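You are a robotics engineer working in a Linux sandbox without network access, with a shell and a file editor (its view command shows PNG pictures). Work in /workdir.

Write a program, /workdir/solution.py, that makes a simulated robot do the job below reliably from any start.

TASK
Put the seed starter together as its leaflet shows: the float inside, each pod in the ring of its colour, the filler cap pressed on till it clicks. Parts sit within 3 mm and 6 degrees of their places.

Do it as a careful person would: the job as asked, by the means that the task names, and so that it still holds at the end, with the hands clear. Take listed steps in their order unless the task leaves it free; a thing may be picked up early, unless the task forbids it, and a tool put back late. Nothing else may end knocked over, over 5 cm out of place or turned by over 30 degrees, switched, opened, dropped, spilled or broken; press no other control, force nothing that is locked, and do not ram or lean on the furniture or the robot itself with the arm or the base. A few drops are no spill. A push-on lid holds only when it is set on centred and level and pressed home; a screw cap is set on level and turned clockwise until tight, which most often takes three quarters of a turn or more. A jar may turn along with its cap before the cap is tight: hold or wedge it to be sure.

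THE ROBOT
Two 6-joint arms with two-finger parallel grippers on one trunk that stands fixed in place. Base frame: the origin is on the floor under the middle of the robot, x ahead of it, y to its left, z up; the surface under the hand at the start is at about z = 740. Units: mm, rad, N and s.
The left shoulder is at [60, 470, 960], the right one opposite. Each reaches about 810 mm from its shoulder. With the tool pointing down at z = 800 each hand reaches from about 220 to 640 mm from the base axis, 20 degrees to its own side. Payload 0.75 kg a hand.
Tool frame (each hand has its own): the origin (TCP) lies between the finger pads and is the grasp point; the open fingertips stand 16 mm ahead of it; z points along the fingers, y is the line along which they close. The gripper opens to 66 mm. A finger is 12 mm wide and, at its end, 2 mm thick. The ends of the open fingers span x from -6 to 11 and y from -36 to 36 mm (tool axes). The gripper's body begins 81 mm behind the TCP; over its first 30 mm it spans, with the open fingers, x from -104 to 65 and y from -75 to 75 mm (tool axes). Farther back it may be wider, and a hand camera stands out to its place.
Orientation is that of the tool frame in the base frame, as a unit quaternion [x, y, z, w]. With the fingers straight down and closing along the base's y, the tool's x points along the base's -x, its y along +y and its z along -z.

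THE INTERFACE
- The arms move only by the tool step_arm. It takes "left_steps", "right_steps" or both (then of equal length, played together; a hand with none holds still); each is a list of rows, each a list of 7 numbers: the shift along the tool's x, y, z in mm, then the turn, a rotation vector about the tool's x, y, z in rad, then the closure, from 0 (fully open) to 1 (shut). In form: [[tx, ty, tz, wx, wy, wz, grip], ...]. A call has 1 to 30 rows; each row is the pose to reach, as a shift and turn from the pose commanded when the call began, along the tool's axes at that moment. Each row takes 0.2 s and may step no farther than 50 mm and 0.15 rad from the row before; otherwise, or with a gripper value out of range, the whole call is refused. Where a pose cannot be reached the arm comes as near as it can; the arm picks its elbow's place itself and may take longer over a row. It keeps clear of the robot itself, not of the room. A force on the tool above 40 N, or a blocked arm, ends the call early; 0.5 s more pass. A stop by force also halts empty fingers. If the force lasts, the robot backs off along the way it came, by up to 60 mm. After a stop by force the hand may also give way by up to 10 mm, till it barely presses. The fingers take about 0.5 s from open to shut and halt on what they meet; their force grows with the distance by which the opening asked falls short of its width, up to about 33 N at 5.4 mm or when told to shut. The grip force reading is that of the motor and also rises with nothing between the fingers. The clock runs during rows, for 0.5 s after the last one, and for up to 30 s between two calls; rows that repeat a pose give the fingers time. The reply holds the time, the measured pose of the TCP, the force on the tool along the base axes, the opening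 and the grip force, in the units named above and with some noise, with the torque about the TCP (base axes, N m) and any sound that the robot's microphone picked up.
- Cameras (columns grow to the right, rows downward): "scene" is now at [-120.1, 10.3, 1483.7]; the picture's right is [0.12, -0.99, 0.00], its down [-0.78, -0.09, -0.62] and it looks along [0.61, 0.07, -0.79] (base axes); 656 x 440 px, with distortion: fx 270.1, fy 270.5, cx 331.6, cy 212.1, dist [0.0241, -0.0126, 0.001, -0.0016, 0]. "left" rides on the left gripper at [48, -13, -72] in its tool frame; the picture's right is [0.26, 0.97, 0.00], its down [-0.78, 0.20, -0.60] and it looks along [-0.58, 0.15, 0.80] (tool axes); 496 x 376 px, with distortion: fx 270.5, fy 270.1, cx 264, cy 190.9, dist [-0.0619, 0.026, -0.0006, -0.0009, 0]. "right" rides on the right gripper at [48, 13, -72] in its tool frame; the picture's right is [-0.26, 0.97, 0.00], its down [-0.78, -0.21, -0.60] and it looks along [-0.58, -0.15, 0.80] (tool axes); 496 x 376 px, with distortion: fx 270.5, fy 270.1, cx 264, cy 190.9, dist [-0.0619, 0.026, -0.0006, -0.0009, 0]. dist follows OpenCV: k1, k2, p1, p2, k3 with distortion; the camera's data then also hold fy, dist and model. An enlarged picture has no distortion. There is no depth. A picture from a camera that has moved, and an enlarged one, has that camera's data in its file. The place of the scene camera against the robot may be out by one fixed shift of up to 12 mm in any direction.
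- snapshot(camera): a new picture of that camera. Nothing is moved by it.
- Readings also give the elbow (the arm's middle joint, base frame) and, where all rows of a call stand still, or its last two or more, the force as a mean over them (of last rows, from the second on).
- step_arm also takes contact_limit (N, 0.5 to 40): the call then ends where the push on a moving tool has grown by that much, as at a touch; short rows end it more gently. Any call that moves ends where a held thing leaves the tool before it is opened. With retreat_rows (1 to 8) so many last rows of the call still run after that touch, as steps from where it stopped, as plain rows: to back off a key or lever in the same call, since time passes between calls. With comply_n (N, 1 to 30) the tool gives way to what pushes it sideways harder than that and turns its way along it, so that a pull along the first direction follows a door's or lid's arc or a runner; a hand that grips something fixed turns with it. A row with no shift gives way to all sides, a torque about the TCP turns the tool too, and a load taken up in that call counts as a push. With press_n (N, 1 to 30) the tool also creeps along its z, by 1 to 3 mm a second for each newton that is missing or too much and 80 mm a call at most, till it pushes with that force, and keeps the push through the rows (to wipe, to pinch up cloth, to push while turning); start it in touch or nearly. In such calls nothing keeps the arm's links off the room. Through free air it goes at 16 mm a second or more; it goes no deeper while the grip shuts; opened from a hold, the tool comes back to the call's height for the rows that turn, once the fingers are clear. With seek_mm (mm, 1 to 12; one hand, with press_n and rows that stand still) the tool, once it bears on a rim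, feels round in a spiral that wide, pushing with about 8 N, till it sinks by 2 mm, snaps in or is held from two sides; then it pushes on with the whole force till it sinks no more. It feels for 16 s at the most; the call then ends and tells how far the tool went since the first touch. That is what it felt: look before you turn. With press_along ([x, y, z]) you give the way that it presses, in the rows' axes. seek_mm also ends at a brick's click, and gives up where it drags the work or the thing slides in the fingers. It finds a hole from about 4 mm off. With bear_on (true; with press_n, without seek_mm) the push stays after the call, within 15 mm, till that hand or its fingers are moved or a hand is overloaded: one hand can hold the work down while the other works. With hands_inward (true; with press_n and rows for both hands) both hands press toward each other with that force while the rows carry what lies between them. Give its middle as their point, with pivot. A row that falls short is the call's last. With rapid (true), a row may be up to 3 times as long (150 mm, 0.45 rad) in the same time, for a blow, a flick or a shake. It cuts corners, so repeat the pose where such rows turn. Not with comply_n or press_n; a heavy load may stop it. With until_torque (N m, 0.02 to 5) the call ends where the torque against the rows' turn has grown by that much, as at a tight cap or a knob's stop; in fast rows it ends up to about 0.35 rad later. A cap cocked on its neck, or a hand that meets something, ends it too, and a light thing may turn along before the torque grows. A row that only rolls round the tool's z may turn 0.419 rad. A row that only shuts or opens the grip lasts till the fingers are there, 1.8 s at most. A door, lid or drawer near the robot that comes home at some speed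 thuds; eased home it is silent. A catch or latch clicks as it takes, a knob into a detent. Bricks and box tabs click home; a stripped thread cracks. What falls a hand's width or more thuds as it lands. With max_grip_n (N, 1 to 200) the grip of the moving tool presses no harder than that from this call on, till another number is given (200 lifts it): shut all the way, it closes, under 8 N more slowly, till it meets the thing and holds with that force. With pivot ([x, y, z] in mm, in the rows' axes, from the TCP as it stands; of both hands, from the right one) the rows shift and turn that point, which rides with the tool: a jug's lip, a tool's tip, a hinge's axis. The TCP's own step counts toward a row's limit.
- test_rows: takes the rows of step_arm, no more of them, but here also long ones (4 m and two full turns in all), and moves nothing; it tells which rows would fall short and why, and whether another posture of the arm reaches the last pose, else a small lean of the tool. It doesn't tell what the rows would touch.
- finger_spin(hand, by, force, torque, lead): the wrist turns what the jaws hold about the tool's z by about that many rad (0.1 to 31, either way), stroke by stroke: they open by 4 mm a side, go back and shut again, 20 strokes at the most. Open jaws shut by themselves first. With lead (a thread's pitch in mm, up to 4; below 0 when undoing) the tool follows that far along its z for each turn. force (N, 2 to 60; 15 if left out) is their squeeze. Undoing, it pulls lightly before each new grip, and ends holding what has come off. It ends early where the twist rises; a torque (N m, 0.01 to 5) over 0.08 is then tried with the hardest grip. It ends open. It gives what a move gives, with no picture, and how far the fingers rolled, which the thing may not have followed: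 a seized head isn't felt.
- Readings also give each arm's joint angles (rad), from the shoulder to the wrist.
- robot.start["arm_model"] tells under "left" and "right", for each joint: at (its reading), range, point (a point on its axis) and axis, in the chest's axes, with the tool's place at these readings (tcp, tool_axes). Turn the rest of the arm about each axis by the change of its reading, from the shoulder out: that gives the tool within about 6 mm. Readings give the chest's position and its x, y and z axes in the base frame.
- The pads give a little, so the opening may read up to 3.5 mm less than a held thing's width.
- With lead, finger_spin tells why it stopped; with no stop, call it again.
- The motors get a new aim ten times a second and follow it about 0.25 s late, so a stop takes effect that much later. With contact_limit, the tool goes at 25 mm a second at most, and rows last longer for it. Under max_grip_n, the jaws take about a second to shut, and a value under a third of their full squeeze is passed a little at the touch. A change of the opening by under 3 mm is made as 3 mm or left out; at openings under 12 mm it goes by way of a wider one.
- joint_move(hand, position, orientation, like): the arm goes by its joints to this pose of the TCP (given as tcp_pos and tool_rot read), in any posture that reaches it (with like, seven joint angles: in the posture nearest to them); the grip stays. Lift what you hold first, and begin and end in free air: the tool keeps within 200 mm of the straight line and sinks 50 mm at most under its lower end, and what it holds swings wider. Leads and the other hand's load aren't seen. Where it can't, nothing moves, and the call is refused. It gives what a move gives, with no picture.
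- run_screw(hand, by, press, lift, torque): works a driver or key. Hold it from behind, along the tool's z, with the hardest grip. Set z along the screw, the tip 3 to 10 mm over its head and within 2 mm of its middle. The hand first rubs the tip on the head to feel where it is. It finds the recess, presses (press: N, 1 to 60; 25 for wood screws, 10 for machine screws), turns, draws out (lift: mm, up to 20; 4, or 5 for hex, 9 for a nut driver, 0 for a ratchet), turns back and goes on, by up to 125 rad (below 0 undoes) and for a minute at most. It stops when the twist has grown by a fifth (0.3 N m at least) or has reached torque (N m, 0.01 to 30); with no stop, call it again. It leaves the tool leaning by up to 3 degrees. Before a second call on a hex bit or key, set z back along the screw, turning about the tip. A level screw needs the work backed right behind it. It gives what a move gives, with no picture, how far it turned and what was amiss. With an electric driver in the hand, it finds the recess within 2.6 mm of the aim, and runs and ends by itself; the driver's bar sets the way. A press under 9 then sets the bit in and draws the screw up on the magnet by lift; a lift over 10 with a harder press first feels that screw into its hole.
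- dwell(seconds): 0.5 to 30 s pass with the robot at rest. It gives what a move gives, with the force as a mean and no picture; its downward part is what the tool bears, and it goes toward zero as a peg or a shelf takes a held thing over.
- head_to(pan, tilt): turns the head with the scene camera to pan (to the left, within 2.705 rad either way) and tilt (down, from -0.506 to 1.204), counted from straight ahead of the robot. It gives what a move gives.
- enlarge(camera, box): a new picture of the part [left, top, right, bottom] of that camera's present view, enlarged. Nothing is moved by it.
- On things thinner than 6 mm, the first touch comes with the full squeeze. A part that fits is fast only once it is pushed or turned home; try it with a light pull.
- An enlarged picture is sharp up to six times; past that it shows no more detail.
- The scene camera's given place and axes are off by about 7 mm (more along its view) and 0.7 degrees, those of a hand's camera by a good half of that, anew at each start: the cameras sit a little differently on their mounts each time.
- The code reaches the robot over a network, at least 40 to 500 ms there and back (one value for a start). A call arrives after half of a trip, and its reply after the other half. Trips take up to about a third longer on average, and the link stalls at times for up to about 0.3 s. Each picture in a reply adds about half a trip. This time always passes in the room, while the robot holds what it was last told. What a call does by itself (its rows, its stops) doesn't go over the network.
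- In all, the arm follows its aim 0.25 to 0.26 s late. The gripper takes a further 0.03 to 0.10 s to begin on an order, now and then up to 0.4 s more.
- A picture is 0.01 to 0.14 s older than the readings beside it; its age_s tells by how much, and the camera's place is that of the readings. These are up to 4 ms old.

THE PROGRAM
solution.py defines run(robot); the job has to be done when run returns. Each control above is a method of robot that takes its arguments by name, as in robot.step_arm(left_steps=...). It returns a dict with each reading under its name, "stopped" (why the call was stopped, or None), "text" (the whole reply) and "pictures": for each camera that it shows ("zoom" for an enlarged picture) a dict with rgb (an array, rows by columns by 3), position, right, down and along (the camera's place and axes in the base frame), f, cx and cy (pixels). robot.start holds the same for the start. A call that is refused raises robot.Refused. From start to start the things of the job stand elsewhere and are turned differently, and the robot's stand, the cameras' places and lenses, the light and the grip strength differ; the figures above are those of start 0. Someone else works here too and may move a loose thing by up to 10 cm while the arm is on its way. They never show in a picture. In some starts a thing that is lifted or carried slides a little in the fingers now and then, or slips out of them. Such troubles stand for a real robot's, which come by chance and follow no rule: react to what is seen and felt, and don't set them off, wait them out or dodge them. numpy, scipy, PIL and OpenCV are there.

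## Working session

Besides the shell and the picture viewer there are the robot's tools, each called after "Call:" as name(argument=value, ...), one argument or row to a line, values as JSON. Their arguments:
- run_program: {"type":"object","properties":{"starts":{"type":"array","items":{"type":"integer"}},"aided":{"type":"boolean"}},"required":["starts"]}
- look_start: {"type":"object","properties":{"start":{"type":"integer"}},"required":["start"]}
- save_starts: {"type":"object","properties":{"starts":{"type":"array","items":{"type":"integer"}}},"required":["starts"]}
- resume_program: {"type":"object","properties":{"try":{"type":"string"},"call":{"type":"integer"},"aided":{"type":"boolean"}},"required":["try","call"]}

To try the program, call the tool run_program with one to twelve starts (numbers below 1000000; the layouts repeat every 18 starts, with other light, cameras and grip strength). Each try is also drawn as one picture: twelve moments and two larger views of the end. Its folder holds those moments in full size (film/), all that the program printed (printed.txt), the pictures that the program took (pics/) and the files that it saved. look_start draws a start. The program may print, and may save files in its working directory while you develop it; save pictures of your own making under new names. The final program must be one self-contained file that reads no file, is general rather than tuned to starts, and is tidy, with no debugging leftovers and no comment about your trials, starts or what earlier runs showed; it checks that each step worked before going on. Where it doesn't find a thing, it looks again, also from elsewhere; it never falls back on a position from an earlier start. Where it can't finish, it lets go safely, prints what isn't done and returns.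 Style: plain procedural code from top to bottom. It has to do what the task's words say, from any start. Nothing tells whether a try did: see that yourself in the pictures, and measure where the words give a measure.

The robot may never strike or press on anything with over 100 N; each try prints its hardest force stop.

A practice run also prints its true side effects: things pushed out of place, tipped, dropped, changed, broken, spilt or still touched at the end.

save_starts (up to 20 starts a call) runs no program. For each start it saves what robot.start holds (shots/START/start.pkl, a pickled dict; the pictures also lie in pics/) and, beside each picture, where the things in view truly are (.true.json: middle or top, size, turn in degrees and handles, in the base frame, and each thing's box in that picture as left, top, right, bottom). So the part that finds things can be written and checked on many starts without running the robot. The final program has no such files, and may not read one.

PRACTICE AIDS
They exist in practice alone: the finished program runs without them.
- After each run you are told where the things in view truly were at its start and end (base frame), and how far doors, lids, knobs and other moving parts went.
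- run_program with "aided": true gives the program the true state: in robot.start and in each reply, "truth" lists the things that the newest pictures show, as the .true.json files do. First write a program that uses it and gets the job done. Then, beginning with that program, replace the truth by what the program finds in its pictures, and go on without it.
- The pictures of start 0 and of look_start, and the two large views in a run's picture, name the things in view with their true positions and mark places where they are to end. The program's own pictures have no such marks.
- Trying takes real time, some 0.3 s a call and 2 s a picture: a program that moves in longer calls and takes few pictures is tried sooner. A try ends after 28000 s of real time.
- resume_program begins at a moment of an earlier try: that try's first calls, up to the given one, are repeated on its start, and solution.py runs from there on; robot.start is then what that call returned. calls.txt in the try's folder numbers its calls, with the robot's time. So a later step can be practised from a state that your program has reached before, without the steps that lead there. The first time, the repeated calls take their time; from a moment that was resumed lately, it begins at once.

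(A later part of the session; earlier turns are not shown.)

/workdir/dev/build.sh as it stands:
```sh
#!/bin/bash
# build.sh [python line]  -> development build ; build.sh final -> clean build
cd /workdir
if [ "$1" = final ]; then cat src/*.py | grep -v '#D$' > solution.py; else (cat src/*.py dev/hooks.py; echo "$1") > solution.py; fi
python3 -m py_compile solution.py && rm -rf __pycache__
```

```bash
cd /workdir; sed -n 201,521p src/80_job.py; cat dev/firsts.py
```

```text
    turned = [place @ pose(R=rz(turn)) for turn in np.radians(ANY_SIDE if kind in ROUND else [0])]
    merits = [merit(hand, aim(hand, T, 0), SEATS[kind]["depth"] + 25, points, known(thing)) for T in turned]
    return max(zip(merits, turned), key=lambda option: option[0] - 0.2 * norm(difference(option[1], place)[3:]))


def come_over(robot, hand, base, spot):
    """Carries the held part over its seat, and sees how it lies in the hand. Gives the spot, turned to suit that."""
    arm = ARM[hand]
    thing, kind = arm["held"], arm["held"]["kind"]
    height = SEATS[kind]["depth"] + 25
    if kind in ("post", "lamp"):
        place = base["T"] @ spot
        busy = np.vstack([skin(kind), apply(inv(arm["hold"]), open_hand(arm["how"]))])
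        busy = np.vstack([apply(place, busy) + (0, 0, rise) for rise in (0, 30, 60)])
        watch(robot, OTHER[hand], apply(place, np.add(SEATS[kind]["tip"], (0, 0, SEATS[kind]["entry"]))), busy)
    travel(robot, hand, aim(hand, base["T"] @ spot, height))
    observe(robot, hand, thing, base)
    if merit(hand, aim(hand, base["T"] @ spot, 0), height, open_hand(arm["how"]), known(thing)) < -2:
        value, place = best_turn(hand, base["T"] @ spot)
        note("turned anew", value)  #D
        if value < -2 and kind != "post":
            arm["goal"] = None
            raise Setback(f"the {name_of(thing)} lies badly in the hand")
        spot = inv(base["T"]) @ place
        travel(robot, hand, aim(hand, place, height))
        observe(robot, hand, thing, base)
    return spot


def enter(robot, hand, base, spot):
    """Lowers the held part through the mouth of its seat. Where it catches, it is rubbed round and tried anew."""
    thing = ARM[hand]["held"]
    kind = thing["kind"]
    entry, depth = SEATS[kind]["entry"], SEATS[kind]["depth"]
    if depth > entry + 5:
        glide(robot, hand, aim(hand, base["T"] @ spot, depth + 4), 10)
    for offset in ((0, 0), (0, 0), (0, 1.5), (0, -1.5), (1.5, 0), (-1.5, 0)):
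        near = spot @ pose((*offset, 0))
        line_up(robot, hand, base, near)
        glide(robot, hand, aim(hand, base["T"] @ near, max(entry - (6 if kind == "lamp" else 9), 0)), 4, push=0)
        note("enter", misfit(thing, base["T"] @ spot), ARM[hand]["force"])  #D
        if kind != "lamp" and height_over(thing, base["T"] @ spot) > max(entry - 5, 4):
            wiggle(robot, hand, base["T"] @ spot, 2.5, 4)
            note("wiggled", misfit(thing, base["T"] @ spot), ARM[hand]["force"])  #D
        if not parked(OTHER[hand]):
            observe(robot, hand, thing, base)
            note("entered", misfit(thing, base["T"] @ spot))  #D
        aside, height, _ = misfit(thing, base["T"] @ spot)
        if height < entry - (2.5 if kind == "lamp" else 4) and aside < 6:
            return
        lift(robot, hand, entry + 7 - height)
    raise Setback(f"the {name_of(thing)} does not go in")


def lower_home(robot, hand, base, spot):
    """Lowers the held part to the bottom of its seat, till the cameras show it there."""
    arm = ARM[hand]
    thing, seat = arm["held"], SEATS[arm["held"]["kind"]]
    glide(robot, hand, aim(hand, base["T"] @ spot, 0), 7, push=seat["push"], tip=apply(arm["hold"], seat["tip"]))
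    for attempt in range(3):
        note("down", misfit(thing, base["T"] @ spot), arm["force"])  #D
        observe(robot, hand, thing, base)
        aside, height, turn = misfit(thing, base["T"] @ spot)
        note("seen", aside, height, turn)  #D
        if aside < 3.5 and height < (9 if thing["kind"] == "cap" else 2.5):
            break
        check_swing(hand)
        if attempt == 2 and (aside > 4 or height > 6):
            raise Setback(f"the {name_of(thing)} does not go home")
        wiggle(robot, hand, base["T"] @ spot, 2, seat["push"] + 2)
    follow(robot, hand, [arm["q"]] * 2, 0)


def put_in(robot, hand):
    """Sets the held part in its place, lets go, and checks that it sits there."""
    arm = ARM[hand]
    thing, (base, spot) = arm["held"], arm["goal"]
    arm["tries"] += 1
    spot = come_over(robot, hand, base, spot)
    arm.update(clicked=False, carried=arm["hold"])
    enter(robot, hand, base, spot)
    thing["shape"] = shape_of(thing["kind"], thing["colour"], seated=True)
    lower_home(robot, hand, base, spot)
    release(robot, hand)
    if thing["kind"] != "cap":
        thing["T"] = base["T"] @ spot
    observe(robot, hand, thing, base)
    if thing["kind"] == "cap" and not arm["clicked"] and misfit(thing, base["T"] @ spot)[0] < 3:
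        press_home(robot, hand, thing)
        thing["T"] = base["T"] @ spot if arm["clicked"] else thing["T"]
        observe(robot, hand, thing, base)
    aside, height, turn = misfit(thing, base["T"] @ spot)
    step = difference(inv(base["T"] @ spot) @ thing["T"], pose())
    note("left", aside, height, turn, step / DEGREES)  #D
    if not arm["clicked"] if thing["kind"] == "cap" else aside > 3 or height > 2.8 or turn > 5.5:
        raise Setback(f"the {name_of(thing)} does not sit right")
    thing["on"] = base
    if thing["kind"] != "lamp":
        thing["T"] = base["T"] @ spot @ nudged(pose(), step * (1, 1, 0, 0, 0, 1) * (thing["kind"] != "dome"))


def press_home(robot, hand, cap):
    """Presses on the middle of the cap with shut fingers, harder and harder, till it clicks."""
    arm, tip = ARM[hand], (4.2, 0, 17.7)
    set_jaws(robot, hand, 0, 15)
    touch = pose(apply(cap["T"], (0, 0, 18)), tool(hand)[:3, :3]) @ pose(np.negative(tip))
    glide(robot, hand, shifted(touch, (0, 0, 8)), 10)
    settle(robot, hand, shifted(touch, (0, 0, 8)), tip, [1.5, 1.5, 3, 3, 3, 5], 4)
    glide(robot, hand, shifted(touch, (0, 0, -2)), 4, push=3, tip=tip)
    for force in (8, 12, 16, 20, 24, 28):
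        if not arm["clicked"]:
            follow(robot, hand, [joints(hand, shifted(touch, (0, 0, -2)))[0]] * 2, force, tip)
            note("press", force, difference(tool(hand), touch) / DEGREES, arm["force"], arm["clicked"])  #D
    glide(robot, hand, shifted(touch, (0, 0, 50)), 12)
    set_jaws(robot, hand, 50)


def free_spots(thing, attitude, near, keep_out=None):
    """Poses for a thing on the table, in sight, with room all round and off the given points; the nearest first."""
    body, others = skin(thing["kind"]), known(thing)
    for middle in sorted(product(range(360, 660, 20), range(-460, 480, 20)), key=lambda xy: norm(xy - near[:2])):
        spot = shifted(attitude, np.r_[middle - middle_of(thing["kind"], attitude)[:2], 0])
        points = apply(spot, body)
        if distance(points, others) > 28 and points[:, 0].min() > 260 and np.abs(points[:, 1]).max() < 530 \
                and hidden(SCENE["whole"], thing, spot) < 0.2 \
                and (keep_out is None or distance(keep_out, [dict(thing, T=spot)]) > 45):
            yield spot


def on_table(kind, R):
    """The attitude of a thing that is turned by R and touches the table."""
    return pose((0, 0, TABLE - (skin(kind) @ R[2]).min()), R)


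def set_down(robot, hand, place):
    """Sets the held thing on the table."""
    travel(robot, hand, aim(hand, place, 30))
    check_hold(hand, locate(robot, hand))
    glide(robot, hand, aim(hand, place, 6), 10)
    settle(robot, hand, aim(hand, place, 6), PINCH, [3, 3, 2, 2, 2, 9], 3)
    glide(robot, hand, aim(hand, place, -1), 5, push=0)
    ARM[hand]["held"]["T"] = place
    release(robot, hand)


def put_back(robot, hand):
    """Sets the held part on the table near where it was taken from: upright, or else as it lay."""
    thing, origin = ARM[hand]["held"], ARM[hand]["origin"]
    thing["shape"] = shape_of(thing["kind"], thing["colour"])
    for R in (rz(yaw_of(origin)), origin[:3, :3], thing["T"][:3, :3]):
        for spot in islice(free_spots(thing, on_table(thing["kind"], R), middle_of(thing["kind"], origin)), 0, None, 3):
            value, place = best_turn(hand, spot)
            if value > 0:
                return set_down(robot, hand, place)
    raise Setback(f"there is no room to put the {name_of(thing)} back")


def carry(robot, thing, place, planned):
    take(robot, thing, **planned)
    lift(robot, planned["hand"], 30)
    set_down(robot, planned["hand"], place)


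def set_aside(robot, thing, keep_out):
    """Stands a thing on a free spot of the table, off the given points."""
    attitude = pose((0, 0, TABLE), rz(yaw_of(thing["T"])))
    for spot in islice(free_spots(thing, attitude, thing["T"][:3, 3], keep_out), 0, 100, 5):
        planned = plan(thing, spot)
        if planned:
            return carry(robot, thing, spot, planned)
    raise Setback(f"there is no room to set the {name_of(thing)} aside")


def make_ready(robot, thing, place):
    """Moves a part that cannot go straight to its place. It is stood where it is better reached, or else laid
    crosswise before a shoulder, so that it can be stood up next. Tells whether it could."""
    kind = thing["kind"]
    shoulders = sorted(SHOULDER.values(), key=lambda shoulder: norm(shoulder - thing["T"][:3, 3]))
    for upright, shoulder in product((False,) if kind == "post" else (True, False), shoulders):
        handy = shoulder * (0, 0.75, 0) + (470, 0, 0)
        crosswise = lying(kind, TABLE, np.arctan2(*(shoulder - handy)[1::-1]) + np.array([1.4, -1.4]))
        for attitude in [pose((0, 0, TABLE), rz(yaw_of(place)))] if upright else crosswise:
            for spot in islice(free_spots(thing, attitude, handy), 0, 40 if lean_of(attitude) < 3 else 0, 10):
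                onward = place if upright or kind == "post" else pose((*spot[:2, 3], TABLE))
                planned = plan(thing, spot)
                if planned and plan(thing, onward, spot):
                    carry(robot, thing, spot, planned)
                    return True
    return False


WORKPLACE = pose((310, 14, TABLE))  # where both arms reach all of the tank


def draw_tank_near(robot):
    """Slides the tank to the workplace, or first takes a part out of its way."""
    tank = one("tank")
    step = difference(WORKPLACE, tank["T"])
    swept = np.vstack([apply(nudged(tank["T"], step * s), skin("tank")) for s in np.linspace(0, 1, 12)])
    for thing in known(*assembly()):
        if thing["kind"] in ROUND and distance(swept, [thing]) < 14:
            return set_aside(robot, thing, swept)
    planned = plan(tank, WORKPLACE)
    if not planned:
        raise Setback("the tank cannot be drawn near")
    hand = planned["hand"]
    take(robot, tank, **planned)
    before, parts = tank["T"], assembly()[1:]
    try:
        glide(robot, hand, shifted(aim(hand, WORKPLACE, 0), (0, 0, 1)), 12, push=0)
        release(robot, hand)
    finally:
        tank["T"] = pose((*tank["T"][:2, 3], before[2, 3]), rz(yaw_of(tank["T"]) - yaw_of(before)) @ before[:3, :3])
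        move_along(parts, tank["T"] @ inv(before))


def fit_next(robot, kind):
    """Takes a part of a kind and sets it in its place. A fallen part comes first. So do the far places, as the hand
    leans over the rest."""
    tank, far = one("tank"), SHOULDER["right"][:2]
    for thing in known(*assembly()):
        if thing["kind"] != kind and distance(apply(thing["T"], skin(thing["kind"])) - (0, 0, 20), assembly()) < -2 \
                and thing["T"][2, 3] > TABLE + 60:
            return set_aside(robot, thing, apply(tank["T"], skin("tank")))
    for thing in undone():
        if thing["kind"] == kind and thing["T"] is None:
            search_by_hand(robot, thing)
        if thing["kind"] == kind and thing["T"] is not None and thing["fallen"]:
            examine(robot, thing)
    options = ranked([(1e3 * thing["fallen"] + norm(place[:2, 3] - far) - norm(thing["T"][:2, 3] - far) / 10,
                       (thing, base, place))
                      for thing in known(*assembly()) if thing["kind"] == kind for base, place in places(thing)])
    for thing, base, place in options:
        planned = plan(thing, place)
        if planned:
            take(robot, thing, goal=(base, inv(base["T"]) @ place), **planned)
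            lift(robot, planned["hand"], 35)
            return put_in(robot, planned["hand"])
        if thing["fallen"] and make_ready(robot, thing, place):
            return None
    if options and norm(difference(tank["T"], WORKPLACE) / DEGREES) > 12 and plan(tank, WORKPLACE):
        return draw_tank_near(robot)
    if not any(make_ready(robot, thing, place) for thing, _, place in options if not thing["fallen"]):
        for thing in known(*assembly()):
            if thing["kind"] == kind:
                disprove(thing)
        raise Setback(f"no {kind} can be taken to its place")


ORDER = ("float", "deck", "cap", "pod", "dome", "post", "lamp")


def undone():
    return [thing for kind in ORDER for thing in THINGS if thing["kind"] == kind and not thing["on"]]


def next_step(robot):
    for hand in HANDS:
        arm = ARM[hand]
        if arm["held"]:
            kind = arm["held"]["kind"]
            again = arm["goal"] and arm["tries"] < (5 if kind == "post" else 2) and kind == undone()[0]["kind"]
            return put_in(robot, hand) if again else put_back(robot, hand)
    for hand in HANDS:
        if not ARM[hand]["sightings"]:
            get_bearings(robot, hand)
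    if not one("deck")["on"] and norm(difference(one("tank")["T"], WORKPLACE) / DEGREES) > 20:
        return draw_tank_near(robot)
    fit_next(robot, undone()[0]["kind"])


def recover(robot, hand):
    """Frees a hand after a setback. A part that it still holds stays in it."""
    arm = ARM[hand]
    thing = arm["held"]
    if arm["stopped"]:
        take_command(robot, hand)
    if thing and not still_holds(hand):
        arm["held"] = None
        if thing["kind"] != "tank":
            forget(thing)
    if arm["held"] and thing["kind"] != "tank":
        if not parked(hand):
            lift(robot, hand, SEATS[thing["kind"]]["depth"] + 10)
    elif arm["grip"] == 1:
        set_jaws(robot, hand, min(arm["gap"] + 16, 66))
        arm["held"] = None


def clear_hands(robot):
    for hand in HANDS:
        recover(robot, hand)
    for hand in HANDS:
        park(robot, hand)


def run(robot):
    begin(robot)
    for turn in range(50):
        try:
            clear_hands(robot)
            if SCENE["level"]:
                survey(robot)
            else:
                first_survey(robot, (0, 0.2, -0.2)[turn % 3])
            if not undone():
                break
            note("=====", undone()[0]["kind"])  #D
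            next_step(robot)
        except (Setback, robot.Refused) as trouble:
            note("SETBACK", trouble)  #D
            print(f"Setback: {trouble}")
    for _ in range(4):
        try:
            clear_hands(robot)
            for hand in HANDS:
                if ARM[hand]["held"]:
                    put_back(robot, hand)
        except (Setback, robot.Refused) as trouble:
            print(f"Setback: {trouble}")
    print("Not done: " + ", ".join(name_of(thing) for thing in undone()) if undone() else "Done.")
# firsts.py RUN... : replays the first survey with the present code
exec(open('/workdir/dev/lib.py').read())
import time
def note(*a):pass
for run in sys.argv[1:]:
    r=Replay(run);DEV['log']=r.L;ARM.clear();SCENE.clear();SCENE['level']=False
    k=[i for i,x in enumerate(r.L) if x[0]=='head_to'][0]
    for hand in HANDS:ARM[hand]=dict(errors=np.zeros(18),base=pose(),tip=pose(),shift=np.zeros(3),twist=np.eye(3),held=None)
    r.i=k;t=time.time()
    try:first_survey(r,0)
    except Exception as e:print(run,repr(e));continue
    tray=one('tray')['T']
    print(run,'%.0fs'%(time.time()-t),'missing',[name_of(t) for t in THINGS if t['T'] is None],'tray',None if tray is None else tray[:2,3].round(),
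      'pods z',[round(t['T'][2,3]) for t in known() if t['kind'] in('pod','post')],'domes',sorted(tuple(t['T'][:2,3].round().astype(int).tolist()) for t in known() if t['kind']=='dome')[::5],
      [(k,one(k)['T'][:2,3].round().astype(int).tolist()) for k in ('float','cap','lamp') if one(k)['T'] is not None],flush=True)
```

```bash
cd /workdir; dev/build.sh; R=($(ls -d runs/02[123]_* | xargs -n1 basename)); echo ${#R[@]}; (python3 dev/firsts.py ${R[@]:0:14} > /tmp/f1.txt 2>&1 &  python3 dev/firsts.py ${R[@]:14} > /tmp/f2.txt 2>&1; wait); cat /tmp/f1.txt /tmp/f2.txt
```

```text
28
021_start22 8s missing [] tray [ 620. -328.] pods z [745, 747, 747, 747, 747, 747, 747] domes [(380, -197), (508, -183)] [('float', [521, -433]), ('cap', [372, -449]), ('lamp', [660, 378])]
021_start26 8s missing [] tray [ 635. -308.] pods z [745, 747, 747, 748, 747, 747, 748] domes [(348, -309), (514, -255)] [('float', [518, -443]), ('cap', [370, -434]), ('lamp', [634, 381])]
021_start27 10s missing [] tray [ 614. -315.] pods z [745, 747, 747, 747, 747, 747, 747] domes [(328, -270), (491, -347)] [('float', [501, -451]), ('cap', [442, -443]), ('lamp', [635, 348])]
021_start28 8s missing [] tray [ 627. -310.] pods z [745, 747, 747, 748, 747, 747, 747] domes [(356, -273), (520, -267)] [('float', [442, -346]), ('cap', [508, -464]), ('lamp', [653, 345])]
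021_start29 9s missing [] tray [ 629. -304.] pods z [745, 747, 747, 747, 747, 747, 747] domes [(375, -266), (516, -171)] [('float', [378, -404]), ('cap', [477, -415]), ('lamp', [552, 328])]
021_start30 10s missing [] tray [ 638. -306.] pods z [745, 747, 747, 748, 747, 747, 747] domes [(335, -206), (526, -290)] [('float', [536, -362]), ('cap', [436, -428]), ('lamp', [666, 353])]
022_start31 7s missing [] tray [ 633. -332.] pods z [745, 747, 747, 747, 747, 747, 747] domes [(326, -278), (523, -258)] [('float', [443, -361]), ('cap', [343, -395]), ('lamp', [651, 369])]
022_start32 9s missing [] tray [ 642. -269.] pods z [745, 747, 747, 748, 747, 747, 748] domes [(334, -308), (508, -254)] [('float', [542, -366]), ('cap', [510, -459]), ('lamp', [589, 373])]
022_start33 10s missing [] tray [ 637. -334.] pods z [745, 747, 747, 748, 747, 747, 748] domes [(386, -223), (519, -183)] [('float', [506, -438]), ('cap', [345, -413]), ('lamp', [653, 381])]
022_start34 9s missing [] tray [ 630. -325.] pods z [745, 747, 747, 748, 747, 747, 748] domes [(332, -320), (510, -269)] [('float', [422, -363]), ('cap', [414, -424]), ('lamp', [621, 361])]
022_start35 8s missing [] tray [ 629. -316.] pods z [745, 747, 747, 748, 747, 747, 748] domes [(343, -60), (517, -247)] [('float', [506, -448]), ('cap', [346, -388]), ('lamp', [555, 397])]
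022_start36 8s missing [] tray [ 628. -257.] pods z [746, 747, 747, 747, 748, 747, 748] domes [(421, -203), (518, -338)] [('float', [513, -430]), ('cap', [339, -342]), ('lamp', [607, 369])]
022_start37 9s missing [] tray [ 630. -328.] pods z [745, 747, 747, 747, 747, 747, 747] domes [(332, -242), (514, -274)] [('float', [508, -464]), ('cap', [334, -396]), ('lamp', [552, 320])]
022_start38 9s missing [] tray [ 642. -286.] pods z [745, 747, 747, 748, 747, 747, 747] domes [(350, -253), (536, -356)] [('float', [460, -362]), ('cap', [479, -476]), ('lamp', [635, 373])]
022_start39 10s missing [] tray [ 642. -294.] pods z [746, 747, 747, 748, 748, 747, 748] domes [(338, -77), (515, -336)] [('float', [516, -431]), ('cap', [317, -281]), ('lamp', [637, 342])]
022_start40 11s missing [] tray [ 634. -320.] pods z [745, 747, 747, 748, 747, 747, 748] domes [(392, -192), (521, -177)] [('float', [536, -427]), ('cap', [386, -443]), ('lamp', [668, 387])]
022_start41 8s missing [] tray [ 630. -313.] pods z [745, 747, 747, 747, 747, 747, 748] domes [(334, -337), (525, -267)] [('float', [492, -343]), ('cap', [424, -426]), ('lamp', [693, 340])]
022_start42 8s missing [] tray [ 637. -276.] pods z [745, 747, 747, 747, 747, 747, 747] domes [(340, -96), (524, -358)] [('float', [536, -286]), ('cap', [527, -476]), ('lamp', [631, 373])]
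023_start27 8s missing [] tray [ 613. -315.] pods z [745, 747, 747, 747, 747, 747, 747] domes [(328, -270), (490, -347)] [('float', [500, -451]), ('cap', [442, -443]), ('lamp', [634, 348])]
023_start35 7s missing [] tray [ 629. -316.] pods z [745, 747, 747, 748, 747, 747, 747] domes [(343, -59), (517, -247)] [('float', [506, -448]), ('cap', [346, -388]), ('lamp', [555, 397])]
023_start40 12s missing [] tray [ 634. -320.] pods z [745, 747, 747, 748, 747, 747, 748] domes [(392, -192), (521, -177)] [('float', [536, -427]), ('cap', [386, -443]), ('lamp', [668, 387])]
023_start41 8s missing [] tray [ 630. -313.] pods z [745, 747, 747, 747, 747, 747, 748] domes [(334, -337), (526, -267)] [('float', [492, -343]), ('cap', [424, -426]), ('lamp', [694, 340])]
023_start42 9s missing [] tray [ 637. -276.] pods z [745, 747, 747, 747, 747, 747, 747] domes [(340, -96), (524, -358)] [('float', [537, -286]), ('cap', [527, -476]), ('lamp', [631, 373])]
023_start43 11s missing [] tray [ 628. -301.] pods z [745, 747, 747, 748, 747, 747, 747] domes [(327, -134), (512, -345)] [('float', [505, -440]), ('cap', [437, -441]), ('lamp', [678, 390])]
023_start44 8s missing [] tray [ 640. -302.] pods z [746, 747, 747, 748, 747, 747, 748] domes [(353, -303), (520, -249)] [('float', [524, -437]), ('cap', [376, -428]), ('lamp', [639, 387])]
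023_start45 9s missing [] tray [ 621. -302.] pods z [745, 747, 747, 747, 747, 747, 747] domes [(335, -261), (499, -336)] [('float', [510, -440]), ('cap', [452, -433]), ('lamp', [633, 361])]
023_start46 9s missing [] tray [ 620. -305.] pods z [746, 747, 747, 748, 747, 747, 748] domes [(349, -267), (514, -261)] [('float', [434, -340]), ('cap', [500, -459]), ('lamp', [649, 351])]
023_start47 11s missing [] tray [ 636. -313.] pods z [745, 747, 747, 747, 747, 747, 747] domes [(383, -271), (525, -179)] [('float', [384, -409]), ('cap', [483, -422]), ('lamp', [568, 320])]
```

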